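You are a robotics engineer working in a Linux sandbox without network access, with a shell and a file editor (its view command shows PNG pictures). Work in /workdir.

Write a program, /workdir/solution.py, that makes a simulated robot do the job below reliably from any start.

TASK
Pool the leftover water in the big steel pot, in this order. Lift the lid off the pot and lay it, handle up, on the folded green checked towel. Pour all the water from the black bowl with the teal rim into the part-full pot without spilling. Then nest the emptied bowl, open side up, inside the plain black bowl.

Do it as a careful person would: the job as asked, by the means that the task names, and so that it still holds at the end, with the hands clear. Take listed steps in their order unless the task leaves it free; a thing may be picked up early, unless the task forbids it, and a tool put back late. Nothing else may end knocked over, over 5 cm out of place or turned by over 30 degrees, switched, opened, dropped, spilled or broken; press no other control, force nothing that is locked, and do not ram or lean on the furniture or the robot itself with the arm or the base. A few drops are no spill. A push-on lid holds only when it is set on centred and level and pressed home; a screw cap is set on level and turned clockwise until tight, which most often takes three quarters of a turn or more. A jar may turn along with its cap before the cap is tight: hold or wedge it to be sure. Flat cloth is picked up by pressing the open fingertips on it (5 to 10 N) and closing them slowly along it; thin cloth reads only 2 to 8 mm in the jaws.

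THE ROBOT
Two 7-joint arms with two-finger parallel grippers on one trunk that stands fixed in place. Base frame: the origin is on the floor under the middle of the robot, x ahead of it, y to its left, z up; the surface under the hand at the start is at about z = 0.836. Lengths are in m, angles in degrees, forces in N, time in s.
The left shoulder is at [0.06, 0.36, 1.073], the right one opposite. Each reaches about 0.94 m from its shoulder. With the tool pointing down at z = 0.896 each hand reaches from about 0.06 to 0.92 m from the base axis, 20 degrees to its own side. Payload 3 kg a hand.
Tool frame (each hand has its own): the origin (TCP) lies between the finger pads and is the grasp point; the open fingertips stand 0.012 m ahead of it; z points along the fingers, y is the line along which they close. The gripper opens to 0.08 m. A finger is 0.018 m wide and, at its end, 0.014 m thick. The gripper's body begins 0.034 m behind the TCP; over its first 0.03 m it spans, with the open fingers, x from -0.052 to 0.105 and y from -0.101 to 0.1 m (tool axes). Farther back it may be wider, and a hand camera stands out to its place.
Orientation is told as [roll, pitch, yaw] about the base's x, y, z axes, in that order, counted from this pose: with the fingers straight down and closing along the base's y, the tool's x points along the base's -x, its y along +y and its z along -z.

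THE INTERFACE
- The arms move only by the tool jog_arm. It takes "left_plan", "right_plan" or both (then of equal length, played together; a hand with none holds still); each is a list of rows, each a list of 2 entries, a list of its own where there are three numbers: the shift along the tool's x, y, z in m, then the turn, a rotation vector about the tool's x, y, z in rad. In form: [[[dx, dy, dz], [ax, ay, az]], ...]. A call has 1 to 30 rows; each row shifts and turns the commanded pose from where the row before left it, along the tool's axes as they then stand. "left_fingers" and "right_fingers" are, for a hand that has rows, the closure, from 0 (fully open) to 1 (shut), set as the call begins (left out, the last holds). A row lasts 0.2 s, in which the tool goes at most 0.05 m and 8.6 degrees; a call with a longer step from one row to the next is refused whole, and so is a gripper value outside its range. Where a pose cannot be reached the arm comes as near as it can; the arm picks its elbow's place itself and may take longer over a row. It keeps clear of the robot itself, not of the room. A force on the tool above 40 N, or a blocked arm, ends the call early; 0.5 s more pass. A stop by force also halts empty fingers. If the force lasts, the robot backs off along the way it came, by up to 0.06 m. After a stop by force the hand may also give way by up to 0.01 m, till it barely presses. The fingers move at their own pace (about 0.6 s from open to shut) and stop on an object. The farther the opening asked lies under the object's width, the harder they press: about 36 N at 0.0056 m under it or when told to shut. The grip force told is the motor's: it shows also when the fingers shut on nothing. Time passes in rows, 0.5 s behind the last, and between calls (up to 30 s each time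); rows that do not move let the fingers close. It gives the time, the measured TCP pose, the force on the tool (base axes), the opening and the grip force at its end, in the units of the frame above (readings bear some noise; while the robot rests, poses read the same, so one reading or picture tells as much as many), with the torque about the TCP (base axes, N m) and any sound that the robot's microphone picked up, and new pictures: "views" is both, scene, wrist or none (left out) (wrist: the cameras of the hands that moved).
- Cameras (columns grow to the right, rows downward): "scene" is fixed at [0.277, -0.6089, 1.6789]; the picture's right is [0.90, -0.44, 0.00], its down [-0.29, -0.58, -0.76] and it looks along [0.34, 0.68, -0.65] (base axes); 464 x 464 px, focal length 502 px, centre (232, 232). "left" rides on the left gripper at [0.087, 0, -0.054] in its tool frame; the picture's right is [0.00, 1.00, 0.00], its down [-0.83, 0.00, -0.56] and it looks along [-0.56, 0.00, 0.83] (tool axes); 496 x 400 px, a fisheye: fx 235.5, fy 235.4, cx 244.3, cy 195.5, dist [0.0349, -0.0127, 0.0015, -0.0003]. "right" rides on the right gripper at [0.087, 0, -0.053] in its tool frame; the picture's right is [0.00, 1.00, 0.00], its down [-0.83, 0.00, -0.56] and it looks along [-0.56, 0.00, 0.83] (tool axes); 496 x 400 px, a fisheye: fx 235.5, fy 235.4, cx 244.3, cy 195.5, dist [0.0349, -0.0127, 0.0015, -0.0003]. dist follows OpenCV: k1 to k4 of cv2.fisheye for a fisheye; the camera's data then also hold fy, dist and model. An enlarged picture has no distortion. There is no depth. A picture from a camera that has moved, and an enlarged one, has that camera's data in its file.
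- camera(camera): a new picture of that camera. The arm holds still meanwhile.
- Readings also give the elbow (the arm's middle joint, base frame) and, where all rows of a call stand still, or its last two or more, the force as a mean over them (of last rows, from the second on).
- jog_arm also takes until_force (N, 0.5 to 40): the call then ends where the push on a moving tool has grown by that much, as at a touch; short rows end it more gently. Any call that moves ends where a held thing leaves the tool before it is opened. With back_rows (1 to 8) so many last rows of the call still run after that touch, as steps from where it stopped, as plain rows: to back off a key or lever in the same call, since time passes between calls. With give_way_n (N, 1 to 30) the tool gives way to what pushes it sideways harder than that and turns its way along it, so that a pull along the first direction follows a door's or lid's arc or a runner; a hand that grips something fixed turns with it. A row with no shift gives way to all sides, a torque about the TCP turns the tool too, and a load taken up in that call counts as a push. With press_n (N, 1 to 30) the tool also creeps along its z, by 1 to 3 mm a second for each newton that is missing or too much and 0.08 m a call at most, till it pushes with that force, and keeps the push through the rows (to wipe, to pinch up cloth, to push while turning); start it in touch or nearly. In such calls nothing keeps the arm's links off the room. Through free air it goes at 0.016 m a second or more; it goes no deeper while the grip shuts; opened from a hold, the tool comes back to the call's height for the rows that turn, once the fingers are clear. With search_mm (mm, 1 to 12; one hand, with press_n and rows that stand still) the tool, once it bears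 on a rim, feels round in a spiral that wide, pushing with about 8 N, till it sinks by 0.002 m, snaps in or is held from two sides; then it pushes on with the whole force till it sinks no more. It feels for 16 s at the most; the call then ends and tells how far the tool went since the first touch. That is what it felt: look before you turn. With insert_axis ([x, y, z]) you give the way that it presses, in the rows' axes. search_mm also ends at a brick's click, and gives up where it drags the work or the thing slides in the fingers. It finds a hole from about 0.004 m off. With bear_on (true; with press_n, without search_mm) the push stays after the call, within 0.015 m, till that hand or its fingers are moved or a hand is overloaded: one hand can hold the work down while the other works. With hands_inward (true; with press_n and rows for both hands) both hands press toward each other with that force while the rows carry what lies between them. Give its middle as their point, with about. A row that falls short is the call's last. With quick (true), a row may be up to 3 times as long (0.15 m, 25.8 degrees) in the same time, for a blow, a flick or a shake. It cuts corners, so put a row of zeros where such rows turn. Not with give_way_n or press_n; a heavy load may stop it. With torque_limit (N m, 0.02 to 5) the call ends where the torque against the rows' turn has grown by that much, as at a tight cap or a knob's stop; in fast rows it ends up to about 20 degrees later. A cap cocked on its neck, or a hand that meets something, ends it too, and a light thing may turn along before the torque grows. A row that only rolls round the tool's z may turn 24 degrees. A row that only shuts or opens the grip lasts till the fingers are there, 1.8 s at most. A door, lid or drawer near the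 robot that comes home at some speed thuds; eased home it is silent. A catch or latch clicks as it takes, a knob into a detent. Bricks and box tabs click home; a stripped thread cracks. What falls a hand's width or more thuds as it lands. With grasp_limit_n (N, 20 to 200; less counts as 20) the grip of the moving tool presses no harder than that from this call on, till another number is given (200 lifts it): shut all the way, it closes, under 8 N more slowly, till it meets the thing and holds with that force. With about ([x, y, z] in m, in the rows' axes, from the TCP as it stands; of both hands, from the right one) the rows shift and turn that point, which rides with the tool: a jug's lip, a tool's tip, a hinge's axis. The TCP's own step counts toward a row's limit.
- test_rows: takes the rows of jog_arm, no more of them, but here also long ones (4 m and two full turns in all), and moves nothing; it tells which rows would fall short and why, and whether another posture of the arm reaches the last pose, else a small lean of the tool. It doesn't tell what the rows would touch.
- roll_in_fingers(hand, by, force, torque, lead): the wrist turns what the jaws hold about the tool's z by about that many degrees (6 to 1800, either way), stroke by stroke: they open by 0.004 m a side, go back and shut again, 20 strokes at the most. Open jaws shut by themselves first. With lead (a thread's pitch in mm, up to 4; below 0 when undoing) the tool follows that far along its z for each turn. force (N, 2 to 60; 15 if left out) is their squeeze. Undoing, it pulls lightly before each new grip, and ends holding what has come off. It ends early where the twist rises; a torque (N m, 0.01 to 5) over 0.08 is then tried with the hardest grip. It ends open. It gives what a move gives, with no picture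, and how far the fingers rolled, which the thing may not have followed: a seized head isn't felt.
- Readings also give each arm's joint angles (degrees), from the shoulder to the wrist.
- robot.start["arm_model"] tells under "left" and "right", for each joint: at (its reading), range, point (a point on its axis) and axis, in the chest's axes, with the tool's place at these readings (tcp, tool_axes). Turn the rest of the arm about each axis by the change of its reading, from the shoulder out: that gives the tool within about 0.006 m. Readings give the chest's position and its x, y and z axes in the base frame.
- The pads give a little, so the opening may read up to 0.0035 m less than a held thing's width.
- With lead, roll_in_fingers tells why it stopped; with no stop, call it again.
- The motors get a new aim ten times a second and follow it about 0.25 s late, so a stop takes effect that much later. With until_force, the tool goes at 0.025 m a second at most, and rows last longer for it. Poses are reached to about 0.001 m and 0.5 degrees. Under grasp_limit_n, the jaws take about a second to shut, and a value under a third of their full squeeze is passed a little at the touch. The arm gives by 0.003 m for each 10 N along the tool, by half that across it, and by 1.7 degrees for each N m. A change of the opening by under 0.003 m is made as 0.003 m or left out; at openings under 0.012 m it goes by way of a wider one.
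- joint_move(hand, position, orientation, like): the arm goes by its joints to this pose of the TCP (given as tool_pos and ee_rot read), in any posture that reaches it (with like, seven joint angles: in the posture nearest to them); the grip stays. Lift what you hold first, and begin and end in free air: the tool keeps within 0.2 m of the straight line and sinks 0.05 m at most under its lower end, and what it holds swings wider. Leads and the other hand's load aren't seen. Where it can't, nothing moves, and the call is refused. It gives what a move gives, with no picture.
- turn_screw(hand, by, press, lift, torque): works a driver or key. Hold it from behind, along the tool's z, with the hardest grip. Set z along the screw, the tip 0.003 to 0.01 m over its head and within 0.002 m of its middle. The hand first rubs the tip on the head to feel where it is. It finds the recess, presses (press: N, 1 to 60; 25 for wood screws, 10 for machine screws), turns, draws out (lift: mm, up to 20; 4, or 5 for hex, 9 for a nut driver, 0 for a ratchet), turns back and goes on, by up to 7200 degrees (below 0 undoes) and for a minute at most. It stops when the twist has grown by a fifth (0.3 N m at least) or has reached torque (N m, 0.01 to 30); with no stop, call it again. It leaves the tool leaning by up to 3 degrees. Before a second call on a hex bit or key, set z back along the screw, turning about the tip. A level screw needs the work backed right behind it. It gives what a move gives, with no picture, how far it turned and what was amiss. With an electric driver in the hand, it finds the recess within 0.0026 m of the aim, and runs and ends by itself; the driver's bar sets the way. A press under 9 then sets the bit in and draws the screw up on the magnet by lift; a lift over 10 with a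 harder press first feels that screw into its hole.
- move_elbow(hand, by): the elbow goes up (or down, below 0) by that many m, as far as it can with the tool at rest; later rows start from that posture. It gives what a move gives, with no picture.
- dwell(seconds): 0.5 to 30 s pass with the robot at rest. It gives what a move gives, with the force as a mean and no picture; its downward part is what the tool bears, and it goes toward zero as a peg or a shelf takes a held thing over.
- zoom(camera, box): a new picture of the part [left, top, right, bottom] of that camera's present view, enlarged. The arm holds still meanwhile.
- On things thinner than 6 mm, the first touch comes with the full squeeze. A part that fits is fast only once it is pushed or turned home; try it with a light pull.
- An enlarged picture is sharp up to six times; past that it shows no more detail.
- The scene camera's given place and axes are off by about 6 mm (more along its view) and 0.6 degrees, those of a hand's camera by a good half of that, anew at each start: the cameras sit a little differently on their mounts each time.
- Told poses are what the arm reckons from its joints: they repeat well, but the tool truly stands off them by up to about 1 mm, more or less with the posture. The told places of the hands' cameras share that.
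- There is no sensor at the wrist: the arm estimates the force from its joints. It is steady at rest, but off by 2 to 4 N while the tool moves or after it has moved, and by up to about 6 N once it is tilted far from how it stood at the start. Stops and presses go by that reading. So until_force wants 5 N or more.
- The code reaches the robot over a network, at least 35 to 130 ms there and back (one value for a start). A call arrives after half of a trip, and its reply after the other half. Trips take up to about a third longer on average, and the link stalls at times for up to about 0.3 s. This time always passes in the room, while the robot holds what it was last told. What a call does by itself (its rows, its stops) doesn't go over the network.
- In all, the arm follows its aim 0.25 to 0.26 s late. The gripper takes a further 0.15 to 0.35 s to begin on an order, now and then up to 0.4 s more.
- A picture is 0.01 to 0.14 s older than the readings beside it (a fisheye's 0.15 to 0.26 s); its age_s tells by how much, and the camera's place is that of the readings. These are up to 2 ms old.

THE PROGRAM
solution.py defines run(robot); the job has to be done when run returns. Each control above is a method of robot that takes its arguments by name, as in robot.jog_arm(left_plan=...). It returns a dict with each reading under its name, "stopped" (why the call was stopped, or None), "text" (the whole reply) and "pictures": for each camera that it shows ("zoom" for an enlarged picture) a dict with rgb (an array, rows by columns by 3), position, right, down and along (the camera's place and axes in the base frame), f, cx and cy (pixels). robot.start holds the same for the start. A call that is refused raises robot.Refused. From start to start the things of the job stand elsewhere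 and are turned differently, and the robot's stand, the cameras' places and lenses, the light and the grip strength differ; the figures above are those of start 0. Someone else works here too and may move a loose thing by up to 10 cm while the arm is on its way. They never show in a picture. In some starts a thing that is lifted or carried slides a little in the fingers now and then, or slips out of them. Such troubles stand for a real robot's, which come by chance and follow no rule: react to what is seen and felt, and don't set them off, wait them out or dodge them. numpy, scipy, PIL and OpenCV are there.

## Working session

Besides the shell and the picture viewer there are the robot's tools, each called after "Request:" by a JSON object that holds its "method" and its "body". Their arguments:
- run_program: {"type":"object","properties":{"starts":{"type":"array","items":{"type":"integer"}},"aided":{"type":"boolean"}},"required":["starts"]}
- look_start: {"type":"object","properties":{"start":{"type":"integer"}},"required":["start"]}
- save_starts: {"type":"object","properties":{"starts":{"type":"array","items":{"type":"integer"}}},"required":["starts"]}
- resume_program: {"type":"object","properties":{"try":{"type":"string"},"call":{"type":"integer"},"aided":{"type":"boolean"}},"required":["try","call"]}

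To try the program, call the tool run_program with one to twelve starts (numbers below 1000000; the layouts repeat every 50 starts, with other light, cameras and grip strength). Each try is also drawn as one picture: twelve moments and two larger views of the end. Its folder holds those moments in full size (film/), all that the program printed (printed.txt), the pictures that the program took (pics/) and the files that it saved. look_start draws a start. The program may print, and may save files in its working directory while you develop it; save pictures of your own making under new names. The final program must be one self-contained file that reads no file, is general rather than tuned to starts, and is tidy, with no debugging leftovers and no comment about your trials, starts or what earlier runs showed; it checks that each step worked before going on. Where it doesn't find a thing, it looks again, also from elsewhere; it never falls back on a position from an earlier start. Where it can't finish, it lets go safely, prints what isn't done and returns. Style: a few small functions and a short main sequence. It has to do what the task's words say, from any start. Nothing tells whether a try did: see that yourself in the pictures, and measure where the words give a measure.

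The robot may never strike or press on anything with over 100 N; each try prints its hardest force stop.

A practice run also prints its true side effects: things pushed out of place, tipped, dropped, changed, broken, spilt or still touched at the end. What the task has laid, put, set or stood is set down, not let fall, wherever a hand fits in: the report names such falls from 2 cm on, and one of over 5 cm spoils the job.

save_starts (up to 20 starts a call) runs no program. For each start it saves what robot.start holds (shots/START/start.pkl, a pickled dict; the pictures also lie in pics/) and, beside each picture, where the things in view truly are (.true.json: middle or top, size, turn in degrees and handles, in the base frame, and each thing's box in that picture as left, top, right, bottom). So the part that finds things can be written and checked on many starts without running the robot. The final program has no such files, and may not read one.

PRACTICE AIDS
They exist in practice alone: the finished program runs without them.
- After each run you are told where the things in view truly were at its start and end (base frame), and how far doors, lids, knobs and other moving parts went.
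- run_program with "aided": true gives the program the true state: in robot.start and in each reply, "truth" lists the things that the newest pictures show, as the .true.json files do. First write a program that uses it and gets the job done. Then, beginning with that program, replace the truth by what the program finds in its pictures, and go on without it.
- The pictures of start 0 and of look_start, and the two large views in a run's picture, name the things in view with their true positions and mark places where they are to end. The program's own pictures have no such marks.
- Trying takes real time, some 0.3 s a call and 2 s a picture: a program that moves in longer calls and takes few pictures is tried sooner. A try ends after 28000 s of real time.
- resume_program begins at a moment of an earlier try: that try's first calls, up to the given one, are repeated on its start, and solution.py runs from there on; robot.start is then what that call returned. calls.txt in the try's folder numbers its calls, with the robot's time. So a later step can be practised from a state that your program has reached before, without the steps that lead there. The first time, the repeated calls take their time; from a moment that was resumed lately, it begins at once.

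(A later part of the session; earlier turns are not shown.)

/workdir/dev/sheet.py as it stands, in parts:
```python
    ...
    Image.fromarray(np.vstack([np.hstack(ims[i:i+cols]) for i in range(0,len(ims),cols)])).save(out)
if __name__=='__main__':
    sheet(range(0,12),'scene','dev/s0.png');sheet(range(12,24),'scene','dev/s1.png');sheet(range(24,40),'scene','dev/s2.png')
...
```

```bash
cd /workdir; cat > dev/lib0.py <<'E'
import numpy as np, cv2, pickle, time
from scipy.spatial.transform import Rotation as Rot
DOWN=np.diag([-1.,1.,-1.])
def unit(v):
    v=np.asarray(v,float); return v/np.linalg.norm(v)
def turn(axis,deg): return Rot.from_rotvec(unit(axis)*np.radians(deg)).as_matrix()
def rpy(r,p,y): return Rot.from_euler('xyz',[r,p,y],degrees=True).as_matrix()@DOWN
class Bot:
    def __init__(s,robot):
        s.robot=robot; s.r=dict(robot.start); s.n=0
    def call(s,name,**kw):
        r=getattr(s.robot,name)(**kw); s.r.update(r); return r
    def pose(s,h): return np.array(s.r[h+'_tool_pos']),rpy(*s.r[h+'_ee_rot'])
    def show(s,h,tag=''):
        r=s.r; print(tag,h,'t',r['clock'],'p',r[h+'_tool_pos'],r[h+'_ee_rot'],'F',r[h+'_force'],'M',r[h+'_moment'],'w',r[h+'_width'],'g',r[h+'_grip_force'],'q',r[h+'_joint angles'],r['stopped'])
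    def follow(s,h,poses,fingers=None,**kw):
        p,R=s.pose(h); rows=[]
        for p1,R1 in poses:
            rows.append([(R.T@(p1-p)).tolist(),Rot.from_matrix(R.T@R1).as_rotvec().tolist()]); p,R=p1,R1
        if fingers is not None: kw[h+'_fingers']=fingers
        for i in range(0,len(rows),30):
            r=s.call('jog_arm',**{h+'_plan':rows[i:i+30]},**kw)
            if r['stopped']: print('STOP',r['stopped']); break
        return r
    def go(s,h,p1,R1=None,step=0.03,deg=6,**kw):
        p,R=s.pose(h); p1=np.array(p1,float); R1=R if R1 is None else R1
        rv=Rot.from_matrix(R.T@R1).as_rotvec()
        n=int(np.ceil(1.5*max(np.linalg.norm(p1-p)/step,np.degrees(np.linalg.norm(rv))/deg,0.5)))
        t=np.arange(1,n+1)/n; t=t*t*(3-2*t)
        return s.follow(h,[(p+(p1-p)*a,R@Rot.from_rotvec(rv*a).as_matrix()) for a in t],**kw)
    def grip(s,h,c,n=1,**kw):
        return s.call('jog_arm',**{h+'_plan':[[[0,0,0],[0,0,0]]]*n,h+'_fingers':c},**kw)
    def pic(s,c,name=None):
        p=s.call('camera',camera=c)['pictures'][c]
        if name: pickle.dump(p,open(name+'.pkl','wb'))
        return p
    def zoom(s,c,pts,name=None):
        p=s.call('camera',camera=c)['pictures'][c]
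        uv=project(p,pts); lo=uv.min(0);hi=uv.max(0)
        H,W=p['rgb'].shape[:2]
        box=[int(max(lo[0],0)),int(max(lo[1],0)),int(min(hi[0],W-1)),int(min(hi[1],H-1))]
        z=s.call('zoom',camera=c,box=box)['pictures']['zoom']
        print('zoom',box,{k:(v.shape if k=='rgb' else v) for k,v in z.items()})
        if name: pickle.dump(z,open(name+'.pkl','wb'))
        return z
def project(p,P):
    d=np.asarray(P,float)-p['position']
    x,y,z=d@np.asarray(p['right']),d@np.asarray(p['down']),d@np.asarray(p['along'])
    if p.get('model')=='fisheye':
        r=np.hypot(x,y)+1e-12; t=np.arctan2(r,z); k=p['dist']
        td=t*(1+k[0]*t**2+k[1]*t**4+k[2]*t**6+k[3]*t**8)
        return np.stack([p['cx']+p['f']*td*x/r,p['cy']+p['fy']*td*y/r],-1)
    return np.stack([p['cx']+p['f']*x/z,p['cy']+p['f']*y/z],-1)
def boxpts(c,r,z0,z1):
    return np.array([[c[0]+r*np.cos(a),c[1]+r*np.sin(a),z] for a in np.linspace(0,6.28,24) for z in (z0,z1)])
E
cat dev/lib0.py - > solution.py <<'E'
def run(robot):
    b=Bot(robot)
    print(robot.start['truth'])
    teal=np.array([0.363,0.285]);black=np.array([0.493,0.526]);pot=np.array([0.612,-0.068])
    b.zoom('scene',boxpts(teal,0.1,0.83,0.91),'teal_scene')
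    b.zoom('scene',boxpts(pot,0.07,1.0,1.05),'handle_scene')
    # side view of the black bowl
    b.go('left',[0.34,0.60,1.1],rpy(0,0,-26)); b.show('left')
    b.zoom('left',boxpts(black,0.1,0.83,0.91),'black_a')
    b.go('left',[0.345,0.60,0.875],rpy(0,0,-26)); b.show('left')
    b.zoom('left',boxpts(black,0.1,0.83,0.91),'black_b')
    b.go('left',[0.345,0.60,1.15],rpy(0,0,-26)); b.show('left')
    b.go('left',[0.42,0.285,1.1],rpy(0,20,0)); b.show('left')
    b.zoom('left',boxpts(teal,0.1,0.83,0.91),'teal_top')
    b.go('left',[0.42,0.4,1.25],rpy(0,0,0)); b.show('left')
    # lid handle
    b.go('right',[0.612,-0.068,1.15],rpy(0,0,50)); b.show('right')
    b.zoom('right',boxpts(pot,0.06,1.0,1.05),'handle_a')
    b.go('right',[0.56,-0.02,1.07],rpy(0,0,-40)); b.show('right')
    b.zoom('right',boxpts(pot,0.06,1.0,1.05),'handle_b')
    print(b.r['text'])
E
```

```text
(no output)
```

Request:
{"method": "run_program", "body": {"starts": [0], "aided": true}}

```text
start 0: the program ran to its end; ended at 26 s after 21 calls; force stops 0; side effects: none; picture: runs/003_start0/film.png
truly, at the start (base frame, m): pot lid middle [0.612, -0.068, 1.026], turned -130.0 degrees; folded tea towel middle [0.613, 0.269, 0.844], turned 51.0 degrees; plastic bowl middle [0.363, 0.285, 0.869], turned 5.0 degrees; stock pot middle [0.612, -0.068, 0.942], turned -82.0 degrees; black bowl top [0.493, 0.526, 0.84], turned -26.0 degrees
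truly, at the end (base frame, m): pot lid middle [0.612, -0.068, 1.026], turned -130.0 degrees; folded tea towel middle [0.613, 0.269, 0.844], turned 51.0 degrees; plastic bowl middle [0.363, 0.285, 0.869], turned 5.0 degrees; stock pot middle [0.612, -0.068, 0.942], turned -82.0 degrees; black bowl top [0.493, 0.526, 0.84], turned -26.0 degrees; plastic bowl middle [0.493, 0.526, 0.869], turned -26.0 degrees
0.0 q [-13.6, -36.4, -23.8, 146.0, -14.6, 68.8, -53.7] None
zoom [178, 160, 311, 283] {'position': array([0.2617, 0.6393, 1.154 ]), 'right': array([ 0.4381,  0.8989, -0.0036]), 'down': array([ 0.7425, -0.3597,  0.565 ]), 'along': array([ 0.5066, -0.2502, -0.8251]), 'f': 820.0, 'cx': 247.1, 'cy': 148.4, 'age_s': 0.238, 'rgb': (496, 496, 3)}
 left t 7.4 p [0.3453, 0.6012, 0.8746] [0.1, 0.0, -26.0] F [2.4, 0.2, 0.8] M [-0.21, 0.31, -0.05] w 0.08 g 0.1 q [-8.2, -7.0, -34.1, 161.1, -9.4, 24.9, -59.6] None
zoom [130, 290, 350, 399] {'position': array([0.2671, 0.6397, 0.9288]), 'right': array([0.4383, 0.8989, 0.0027]), 'down': array([ 0.7419, -0.3635,  0.5635]), 'along': array([ 0.5075, -0.2449, -0.8261]), 'f': 364.0, 'cx': 259.6, 'cy': -60.5, 'age_s': 0.215, 'rgb': (496, 496, 3)}
 left t 10.9 p [0.3451, 0.5994, 1.1506] [0.2, 0.0, -26.0] F [1.8, -1.2, 2.0] M [-0.11, 0.27, -0.15] w 0.08 g 0.1 q [-12.8, -37.0, -21.9, 139.2, -13.4, 76.0, -53.3] None
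 left t 14.9 p [0.4202, 0.2845, 1.1004] [-0.1, 20.2, -0.2] F [2.3, 0.9, 0.6] M [-0.26, 0.35, -0.14] w 0.08 g 0.0 q [-2.7, -20.4, 11.4, 132.8, 6.5, 87.3, 5.7] None
zoom [160, 58, 328, 225] {'position': array([0.3571, 0.2854, 1.1808]), 'right': array([ 0.0023,  1.    , -0.002 ]), 'down': array([ 0.9701, -0.0018,  0.2426]), 'along': array([ 0.2426, -0.0024, -0.9701]), 'f': 593.9, 'cx': 248.8, 'cy': 412.0, 'age_s': 0.239, 'rgb': (496, 496, 3)}
 left t 17.6 p [0.4189, 0.4004, 1.2503] [0.2, -0.3, 0.0] F [-1.0, -1.5, 0.9] M [-0.08, -0.11, -0.17] w 0.08 g 0.0 q [-7.3, -34.8, 0.7, 125.6, 0.2, 89.0, -6.8] None
 right t 20.8 p [0.6117, -0.0678, 1.1499] [-0.1, 0.0, 49.9] F [-0.5, -0.2, -0.5] M [0.19, 0.02, -0.05] w 0.08 g 0.0 q [31.1, 11.5, -3.6, 92.1, 0.6, 76.5, -22.4] None
zoom [164, 84, 322, 234] {'position': array([ 0.556 , -0.1331,  1.2034]), 'right': array([-0.7647,  0.6444, -0.0023]), 'down': array([0.532 , 0.6334, 0.562 ]), 'along': array([ 0.3636,  0.4285, -0.8271]), 'f': 662.7, 'cx': 252.1, 'cy': 366.4, 'age_s': 0.215, 'rgb': (496, 496, 3)}
 right t 26.1 p [0.5599, -0.0207, 1.0703] [0.0, -0.2, -39.8] F [0.4, -0.4, -0.4] M [0.15, -0.01, 0.04] w 0.08 g 0.1 q [39.4, 9.8, -5.6, 106.2, 0.8, 64.1, 73.4] None
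zoom [153, 210, 325, 348] {'position': array([0.4935, 0.0357, 1.1238]), 'right': array([ 0.6398,  0.7685, -0.0009]), 'down': array([ 0.6341, -0.5273,  0.5655]), 'along': array([ 0.4342, -0.3624, -0.8247]), 'f': 560.9, 'cx': 264.7, 'cy': 9.2, 'age_s': 0.225, 'rgb': (496, 496, 3)}
2.38 times; it has an f, cx and cy of its own
```

```bash
cd /workdir; ls -R runs/003_start0 | head -80; cat runs/003_start0/calls.txt | cut -c1-200| head -30; head -c 2500 runs/003_start0/printed.txt
```

```text
runs/003_start0:
black_a.pkl
black_b.pkl
calls.txt
film
film.png
handle_a.pkl
handle_b.pkl
handle_scene.pkl
pics
printed.txt
solution.py
teal_scene.pkl
teal_top.pkl

runs/003_start0/film:
00_0s.png
01_0s.png
02_0s.png
03_0s.png
04_7s.png
05_7s.png
06_15s.png
07_15s.png
08_21s.png
09_26s.png
10_26s.png
11_26s.png

runs/003_start0/pics:
000_left.json
000_left.png
000_right.json
000_right.png
000_scene.json
000_scene.png
001_scene.json
001_scene.png
002_zoom.json
002_zoom.png
003_scene.json
003_scene.png
004_zoom.json
004_zoom.png
006_left.json
006_left.png
007_zoom.json
007_zoom.png
010_left.json
010_left.png
011_zoom.json
011_zoom.png
015_left.json
015_left.png
016_zoom.json
016_zoom.png
020_right.json
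020_right.png
021_zoom.json
021_zoom.png
024_right.json
024_right.png
025_zoom.json
025_zoom.png
1 0.1 s camera
2 0.1 s zoom
3 0.2 s camera
4 0.3 s zoom
5 4.3 s jog_arm
6 4.3 s camera
7 4.4 s zoom
8 7.4 s jog_arm
9 7.5 s camera
10 7.6 s zoom
11 10.9 s jog_arm
12 14.9 s jog_arm
13 15.0 s camera
14 15.1 s zoom
15 17.6 s jog_arm
16 20.8 s jog_arm
17 20.9 s camera
18 20.9 s zoom
19 26.1 s jog_arm
20 26.2 s camera
21 26.3 s zoom
[{'name': 'pot lid', 'centre': [0.612, -0.068, 1.026], 'size': [0.264, 0.26, 0.034], 'yaw': -130.0, 'tilt': 0, 'foot_top_z': [1.009, 1.043], 'handles': [[0.612, -0.068, 1.039]]}, {'name': 'folded tea towel', 'centre': [0.613, 0.269, 0.844], 'size': [0.158, 0.164, 0.017], 'yaw': 51.0, 'tilt': 0, 'foot_top_z': [0.835, 0.853]}, {'name': 'plastic bowl', 'centre': [0.363, 0.285, 0.869], 'size': [0.166, 0.166, 0.065], 'yaw': 5.0, 'tilt': 0, 'foot_top_z': [0.836, 0.901]}, {'name': 'stock pot', 'centre': [0.612, -0.068, 0.942], 'size': [0.326, 0.256, 0.211], 'yaw': -82.0, 'tilt': 0, 'foot_top_z': [0.836, 1.047], 'handles': [[0.59, 0.086, 1.04], [0.634, -0.223, 1.04]]}, {'name': 'black bowl', 'top': [0.493, 0.526, 0.84], 'size': [0.062, 0.062], 'yaw': -26.0}]
zoom [46, 221, 140, 305] {'position': array([ 0.277 , -0.6089,  1.6789]), 'right': array([ 0.8975, -0.4409,  0.    ]), 'down': array([-0.2864, -0.5831, -0.7603]), 'along': array([ 0.3352,  0.6824, -0.6496]), 'f': 2477.6, 'cx': 918.1, 'cy': 79.0, 'age_s': 0.042, 'rgb': (464, 464, 3)}
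zoom [227, 243, 306, 318] {'position': array([ 0.277 , -0.6089,  1.6789]), 'right': array([ 0.8975, -0.4409,  0.    ]), 'down': array([-0.2864, -0.5831, -0.7603]), 'along': array([ 0.3352,  0.6824, -0.6496]), 'f': 2948.0, 'cx': 29.4, 'cy': -52.9, 'age_s': 0.06, 'rgb': (464, 464, 3)}
 left t 4.3 p [0.3398, 0.6003, 1.0999] [-0.2, -0.1, -26.0] F [0.4, -1.9, 1.3] M [0.05, -0.02, -0.1] w 0.08 g 0.0 q [-13.6, -36.4, -23.8, 146.0, -14.6, 68.8, -53.7] None
zoom [178, 160, 311, 283] {'position': array([0.2617, 0.6393, 1.154 ]), 'right': array([ 0.4381,  0.8989, -0.0036]), 'down': array([ 0.7425, -0.3597,  0.565 ]), 'along': array([ 0.5066, -0.2502, -0.8251]), 'f': 820.0, 'cx': 247.1, 'cy': 148.4, 'age_s': 0.238, 'rgb': (496, 496, 3)}
 left t 7.4 p [0.3453, 0.6012, 0.8746] [0.1, 0.0, -26.0] F [2.4, 0.2, 0.8] M [-0.21, 0.31, -0.05] w 0.08 g 0.1 q [-8.2, -7.0, -34.1, 161.1, -9.4, 24.9, -59.6] None
zoom [130, 290, 350, 399] {'position': array([0.2671, 0.6397, 0.9288]), 'right': array([0.4383, 0.8989, 0.0027]), 'down': array([ 0.7419, -0.3635,  0.5635]), 'along': array([ 0.5075, -0.2449, -0.8261]), 'f': 364.0, 'cx': 259.6, 'cy': -60.5, 'age_s': 0.215, 'rgb': (496, 496, 3)}
 left t 10.9 p [0.3451, 0.5994, 1.1506] [0.2, 0.0, -26.0] F [1.8, -1.2, 2.0] M [-0.11, 0.27, -0.15] w 0.08 g 0.1 q [-12.8, -37.0, -21.9, 139.2, -13.4, 76.0, -53.3] None
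 left t 14.9 p [0.4202, 0.2845, 1.1004] [-0.1, 20.2, -0.2] F [2.3, 0.9, 0.6] M [-0.26, 0.35, -0.14] w 0.08 g
```

```bash
cd /workdir; cat > dev/mont.py <<'E'
import sys,numpy as np,cv2
from PIL import Image
def mont(files,out,cols=3,size=None,labels=None):
    ims=[np.array(Image.open(f).convert('RGB')) if isinstance(f,str) else f.copy() for f in files]
    if size: ims=[cv2.resize(i,(size,int(size*i.shape[0]/i.shape[1])),interpolation=cv2.INTER_AREA) for i in ims]
    H=max(i.shape[0] for i in ims);W=max(i.shape[1] for i in ims)
    o=[]
    for k,i in enumerate(ims):
        c=np.zeros((H,W,3),np.uint8);c[:i.shape[0],:i.shape[1]]=i
        l=labels[k] if labels else (files[k].split('/')[-1][:-4] if isinstance(files[k],str) else str(k))
        cv2.putText(c,l,(3,14),0,0.45,(255,255,0),1);o.append(c)
    while len(o)%cols:o.append(o[0]*0)
    Image.fromarray(np.vstack([np.hstack(o[i:i+cols]) for i in range(0,len(o),cols)])).save(out)
if __name__=='__main__':
    mont(sys.argv[3:],'/workdir/dev/t.png',int(sys.argv[1]),int(sys.argv[2]) or None)
E
python3 dev/mont.py 4 0 runs/003_start0/pics/*zoom.png runs/003_start0/pics/010_left.png
```

```text
(no output)
```

View /workdir/dev/t.png

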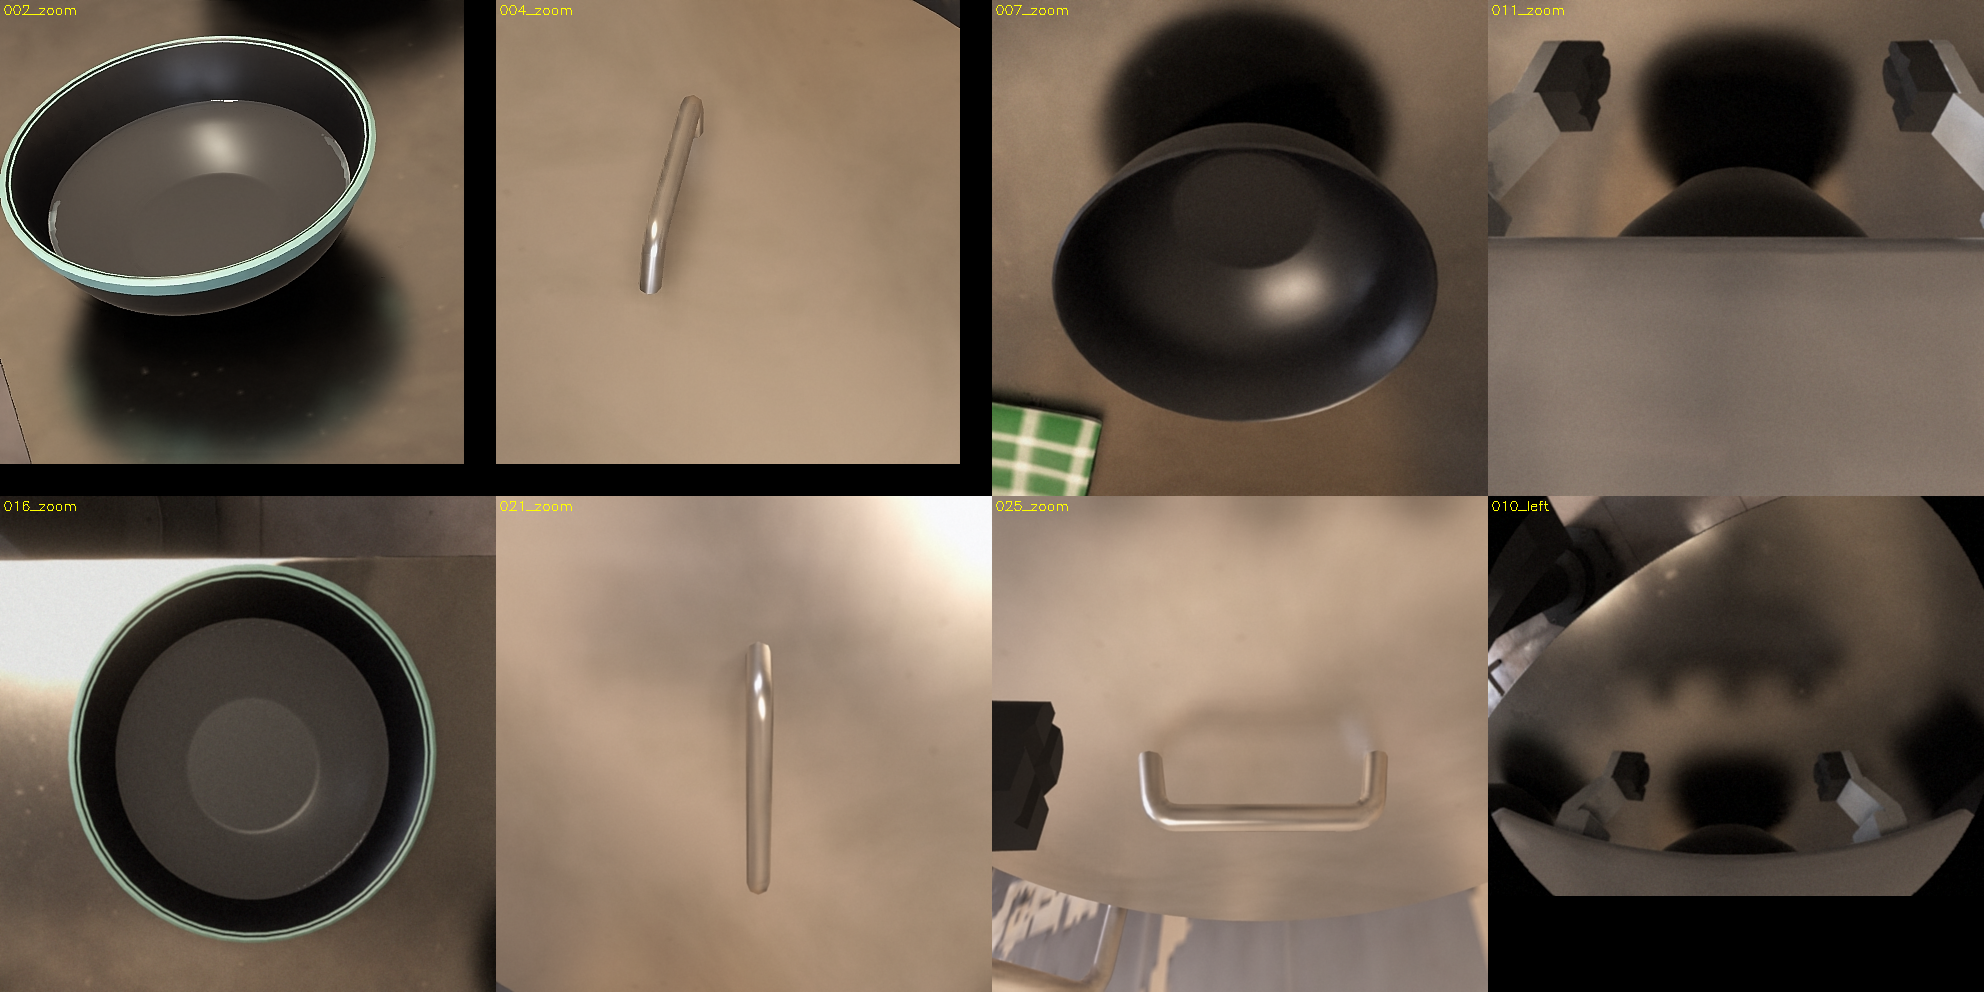

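```bash
cd /workdir; cat dev/lib0.py - > solution.py <<'E'
def run(robot):
    b=Bot(robot)
    teal=np.array([0.363,0.285]);black=np.array([0.493,0.526]);pot=np.array([0.612,-0.068])
    b.go('right',[0.33,0.05,1.15],rpy(0,-56,90)); b.show('right')
    b.go('right',[0.33,0.05,0.93],rpy(0,-56,90)); b.show('right')
    b.zoom('right',boxpts(teal,0.1,0.83,0.91),'teal_side')
    b.go('right',[0.33,0.05,1.2],rpy(0,-56,90)); b.show('right')
    b.go('right',[0.35,-0.35,1.25],rpy(0,0,0)); b.show('right')
    h='left'
    b.go(h,[0.612,-0.068,1.12],rpy(0,0,50-0)); b.show(h)
    b.grip(h,0.5); b.show(h)
    b.go(h,[0.612,-0.068,1.034],rpy(0,0,50),step=0.015); b.show(h)
    b.pic(h,'lid_pre')
    b.grip(h,1.0); b.show(h,'closed')
    b.call('dwell',seconds=0.5); b.show(h,'dwell')
    b.go(h,[0.612,-0.068,1.05],rpy(0,0,50),step=0.01); b.show(h,'lift')
    b.call('dwell',seconds=0.5); b.show(h,'dwell')
    b.go(h,[0.612,-0.068,1.12],rpy(0,0,50),step=0.02); b.show(h,'lift')
    b.pic(h,'lid_held'); print(b.r['truth'])
    b.go(h,[0.613,0.269,1.12],rpy(0,0,50),step=0.03); b.show(h,'over')
    b.go(h,[0.613,0.269,0.90],rpy(0,0,50),step=0.03); b.show(h,'low')
    b.pic(h,'lid_low'); print(b.r['truth'])
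    b.go(h,[0.613,0.269,0.86],rpy(0,0,50),step=0.005,until_force=6); b.show(h,'down')
    print(b.r['text'])
    b.grip(h,0.5); b.show(h,'open')
    b.go(h,[0.613,0.269,1.1],rpy(0,0,50),step=0.03); b.show(h,'up')
    b.pic(h,'lid_laid'); print(b.r['truth'])
    b.go(h,[0.56,-0.068,1.25],rpy(0,20,0),step=0.03); b.show(h,'up')
    b.pic(h,'pot_open'); print(b.r['truth'])
E
```

```text
(no output)
```

Request:
{"method": "run_program", "body": {"starts": [0], "aided": true}}

```text
start 0: the program ran to its end; ended at 52 s after 25 calls; force stops 0; side effects: none; picture: runs/004_start0/film.png
truly, at the start (base frame, m): pot lid middle [0.612, -0.068, 1.026], turned -130.0 degrees; folded tea towel middle [0.613, 0.269, 0.844], turned 51.0 degrees; plastic bowl middle [0.363, 0.285, 0.869], turned 5.0 degrees; stock pot middle [0.612, -0.068, 0.942], turned -82.0 degrees; black bowl top [0.493, 0.526, 0.84], turned -26.0 degrees
truly, at the end (base frame, m): pot lid middle [0.614, 0.269, 0.87], turned -130.0 degrees; plastic bowl middle [0.363, 0.285, 0.869], turned 5.0 degrees; stock pot middle [0.612, -0.068, 0.942], turned -82.0 degrees; black bowl top [0.493, 0.526, 0.84], turned -26.0 degrees
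3489]
left joints allow a turn about the tool's z of: [300.0, -60.0]
chest position: [0.0, -0.0001, 1.0731]
chest axes: [[1.0, 0.0, 0.0], [0.0, 1.0, 0.0], [0.0, 0.0, 1.0]]
stopped in row 9 (left hand): the force on the tool changed by as much as was asked; the commanded pose now lies on the row's line, as far along as the tool got
open left t 44.6 p [0.6136, 0.2694, 0.8784] [0.0, -0.1, 50.1] F [0.9, -1.5, 1.5] M [0.12, 0.09, -0.01] w 0.0403 g 0.0 q [-2.4, 19.0, 11.6, 125.0, -6.5, 36.4, 63.9] None
up left t 47.6 p [0.6122, 0.2685, 1.0994] [0.0, -0.1, 50.1] F [-0.8, -0.2, 0.9] M [-0.27, -0.01, -0.22] w 0.0403 g 0.2 q [-2.9, 0.9, 12.4, 113.2, -0.3, 65.9, 59.8] None
[{'name': 'pot lid', 'centre': [0.614, 0.269, 0.87], 'size': [0.264, 0.26, 0.034], 'yaw': -130.0, 'tilt': 0, 'foot_top_z': [0.853, 0.887], 'handles': [[0.614, 0.269, 0.883]]}, {'name': 'folded tea towel', 'centre': [0.613, 0.269, 0.844], 'size': [0.158, 0.164, 0.017], 'yaw': 51.0, 'tilt': 0, 'foot_top_z': [0.835, 0.853]}, {'name': 'plastic bowl', 'centre': [0.363, 0.285, 0.869], 'size': [0.166, 0.166, 0.065], 'yaw': 5.0, 'tilt': 0, 'foot_top_z': [0.836, 0.901]}, {'name': 'stock pot', 'centre': [0.612, -0.068, 0.942], 'size': [0.326, 0.256, 0.211], 'yaw': -82.0, 'tilt': 0, 'foot_top_z': [0.836, 1.047], 'handles': [[0.59, 0.086, 1.04], [0.634, -0.223, 1.04]]}, {'name': 'black bowl', 'top': [0.493, 0.526, 0.84], 'size': [0.062, 0.062], 'yaw': -26.0}, {'name': 'plastic bowl', 'centre': [0.493, 0.526, 0.869], 'size': [0.166, 0.166, 0.065], 'yaw': -26.0, 'tilt': 0, 'foot_top_z': [0.836, 0.901]}]
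up left t 51.9 p [0.5617, -0.0405, 1.2383] [0.5, 18.7, 3.9] F [-1.5, 1.1, 0.6] M [-0.23, -0.3, -0.16] w 0.0403 g 0.0 q [27.5, 46.5, 24.2, 22.7, -4.1, 126.0, 48.4] None
[{'name': 'pot lid', 'centre': [0.614, 0.269, 0.87], 'size': [0.264, 0.26, 0.034], 'yaw': -130.0, 'tilt': 0, 'foot_top_z': [0.853, 0.887], 'handles': [[0.614, 0.269, 0.883]]}, {'name': 'folded tea towel', 'centre': [0.613, 0.269, 0.844], 'size': [0.158, 0.164, 0.017], 'yaw': 51.0, 'tilt': 0, 'foot_top_z': [0.835, 0.853]}, {'name': 'plastic bowl', 'centre': [0.363, 0.285, 0.869], 'size': [0.166, 0.166, 0.065], 'yaw': 5.0, 'tilt': 0, 'foot_top_z': [0.836, 0.901]}, {'name': 'stock pot', 'centre': [0.612, -0.068, 0.942], 'size': [0.326, 0.256, 0.211], 'yaw': -82.0, 'tilt': 0, 'foot_top_z': [0.836, 1.047], 'handles': [[0.59, 0.086, 1.04], [0.634, -0.223, 1.04]]}, {'name': 'black bowl', 'top': [0.493, 0.526, 0.84], 'size': [0.062, 0.062], 'yaw': -26.0}]
```

```bash
cd /workdir; grep -v "^\[{" runs/004_start0/printed.txt | cut -c1-260; python3 dev/mont.py 3 0 runs/004_start0/pics/0*[1-9]_*.png runs/004_start0/pics/0[1-9]0_*.png
```

```text
 right t 5.8 p [0.3302, 0.0497, 1.1501] [0.1, -55.9, 89.7] F [2.4, -0.7, 0.2] M [0.04, 0.22, 0.32] w 0.08 g 0.0 q [88.0, -32.9, -30.6, 150.3, 51.5, 16.4, -80.0] None
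 right t 8.7 p [0.3304, 0.0502, 0.9297] [0.2, -56.0, 90.2] F [0.7, -0.7, 1.2] M [0.09, 0.23, 0.2] w 0.08 g 0.0 q [144.8, -15.8, -92.5, 145.9, 116.4, 22.5, -154.6] None
zoom [146, 136, 292, 217] {'position': array([ 0.3309, -0.0415,  0.8878]), 'right': array([-1.0e+00, -6.8e-03,  9.0e-04]), 'down': array([ 0.001 , -0.0032,  1.    ]), 'along': array([-0.0068,  1.    ,  0.0032]), 'f': 752.6, 'cx': 338.5, 'cy': 313.8, 'age_s': 0
 right t 12.3 p [0.3289, 0.0499, 1.1997] [-0.4, -56.1, 90.1] F [1.8, -0.6, -0.5] M [0.25, 0.19, 0.23] w 0.08 g 0.1 q [80.1, -34.5, -23.5, 147.2, 44.9, 22.3, -70.9] None
 right t 18.0 p [0.3507, -0.3502, 1.2504] [0.0, 0.1, 0.0] F [0.0, 1.2, -0.6] M [-0.11, -0.09, 0.0] w 0.08 g 0.0 q [9.0, -47.0, -4.2, 132.9, -3.1, 94.2, 5.9] None
 left t 24.2 p [0.6122, -0.0679, 1.1201] [0.0, 0.1, 50.0] F [2.3, -0.7, 2.0] M [-0.07, 0.41, -0.14] w 0.08 g 0.0 q [21.2, 28.9, 22.9, 73.1, -10.9, 80.2, 93.4] None
 left t 25.6 p [0.6121, -0.0679, 1.1201] [0.0, 0.1, 50.0] F [2.4, -0.6, 2.3] M [-0.09, 0.43, -0.15] w 0.04 g 0.2 q [21.1, 28.9, 22.9, 73.1, -10.9, 80.1, 93.4] None
 left t 27.9 p [0.6124, -0.0684, 1.0341] [0.0, 0.1, 50.0] F [-0.1, -1.1, 1.3] M [-0.13, 0.07, -0.06] w 0.04 g 0.0 q [20.8, 30.4, 21.8, 83.4, -11.5, 68.4, 94.1] None
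closed left t 29.2 p [0.6125, -0.0683, 1.0333] [-0.1, 0.1, 50.1] F [-0.8, -1.2, 1.3] M [-0.08, 0.0, -0.01] w 0.0065 g 35.8 q [20.9, 30.4, 21.7, 83.4, -11.6, 68.3, 94.2] None
dwell left t 30.2 p [0.6124, -0.0683, 1.0334] [0.0, 0.1, 50.1] F [-0.6, -1.0, 1.5] M [-0.13, -0.02, -0.06] w 0.0065 g 35.4 q [20.9, 30.5, 21.7, 83.3, -11.6, 68.4, 94.2] None
lift left t 31.4 p [0.6123, -0.068, 1.05] [0.2, -0.3, 50.0] F [-0.1, -2.1, -3.9] M [0.03, -0.04, -0.19] w 0.0065 g 35.5 q [21.2, 29.8, 21.7, 81.8, -11.6, 70.7, 94.2] None
dwell left t 32.5 p [0.6121, -0.0681, 1.0503] [0.2, -0.3, 50.0] F [-0.4, -2.2, -3.9] M [0.0, -0.05, -0.15] w 0.0065 g 35.8 q [21.2, 29.8, 21.7, 81.7, -11.6, 70.8, 94.1] None
lift left t 34.2 p [0.6118, -0.0678, 1.1202] [0.1, 0.1, 50.0] F [1.2, -1.2, -4.0] M [-0.02, 0.05, -0.18] w 0.0065 g 36.3 q [22.0, 28.6, 21.8, 73.2, -10.2, 80.1, 93.1] None
over left t 38.3 p [0.614, 0.2693, 1.1188] [-0.1, 0.1, 50.0] F [1.2, -1.1, -0.6] M [0.07, 0.13, -0.08] w 0.0062 g 36.3 q [-0.6, 0.6, 9.8, 110.7, 0.1, 68.7, 59.2] None
low left t 41.0 p [0.6135, 0.2688, 0.9003] [-0.3, -0.1, 49.9] F [-0.9, -1.7, -0.2] M [0.17, -0.2, 0.08] w 0.0062 g 36.0 q [-3.0, 16.4, 12.4, 125.0, -5.4, 38.8, 63.0] None
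STOP stopped in row 9 (left hand): the force on the tool changed by as much as was asked; the commanded pose now lies on the row's line, as far along as the tool got
down left t 43.5 p [0.6132, 0.2695, 0.8787] [-0.2, -0.4, 50.1] F [0.8, -1.3, 0.8] M [-0.07, 0.01, -0.07] w 0.0062 g 35.8 q [-2.3, 18.8, 11.6, 125.4, -6.7, 36.0, 64.1] stopped in row 9 (left hand): the force on the tool changed by as much as was asked; the comm
clock: 43.5
left_tool_pos: [0.6132, 0.2695, 0.8787]
left_ee_rot: [-0.2, -0.4, 50.1]
left_force: [0.8, -1.3, 0.8]
left_moment: [-0.07, 0.01, -0.07]
left_width: 0.0062
left_grip_force: 35.8
left_joint angles: [-2.3, 18.8, 11.6, 125.4, -6.7, 36.0, 64.1]
left_elbow: [0.239, 0.3512, 1.346]
right_tool_pos: [0.3507, -0.3501, 1.2505]
right_ee_rot: [-0.1, 0.1, 0.1]
right_force: [-0.3, -0.3, -1.4]
right_moment: [0.08, -0.15, -0.07]
right_width: 0.08
right_grip_force: 0.1
right_joint angles: [9.0, -47.0, -4.2, 132.9, -3.1, 94.1, 5.8]
right_elbow: [-0.112, -0.393, 1.3489]
left joints allow a turn about the tool's z of: [300.0, -60.0]
chest position: [0.0, -0.0001, 1.0731]
chest axes: [[1.0, 0.0, 0.0], [0.0, 1.0, 0.0], [0.0, 0.0, 1.0]]
stopped in row 9 (left hand): the force on the tool changed by as much as was asked; the commanded pose now lies on the row's line, as far along as the tool got
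open left t 44.6 p [0.6136, 0.2694, 0.8784] [0.0, -0.1, 50.1] F [0.9, -1.5, 1.5] M [0.12, 0.09, -0.01] w 0.0403 g 0.0 q [-2.4, 19.0, 11.6, 125.0, -6.5, 36.4, 63.9] None
up left t 47.6 p [0.6122, 0.2685, 1.0994] [0.0, -0.1, 50.1] F [-0.8, -0.2, 0.9] M [-0.27, -0.01, -0.22] w 0.0403 g 0.2 q [-2.9, 0.9, 12.4, 113.2, -0.3, 65.9, 59.8] None
up left t 51.9 p [0.5617, -0.0405, 1.2383] [0.5, 18.7, 3.9] F [-1.5, 1.1, 0.6] M [-0.23, -0.3, -0.16] w 0.0403 g 0.0 q [27.5, 46.5, 24.2, 22.7, -4.1, 126.0, 48.4] None
```

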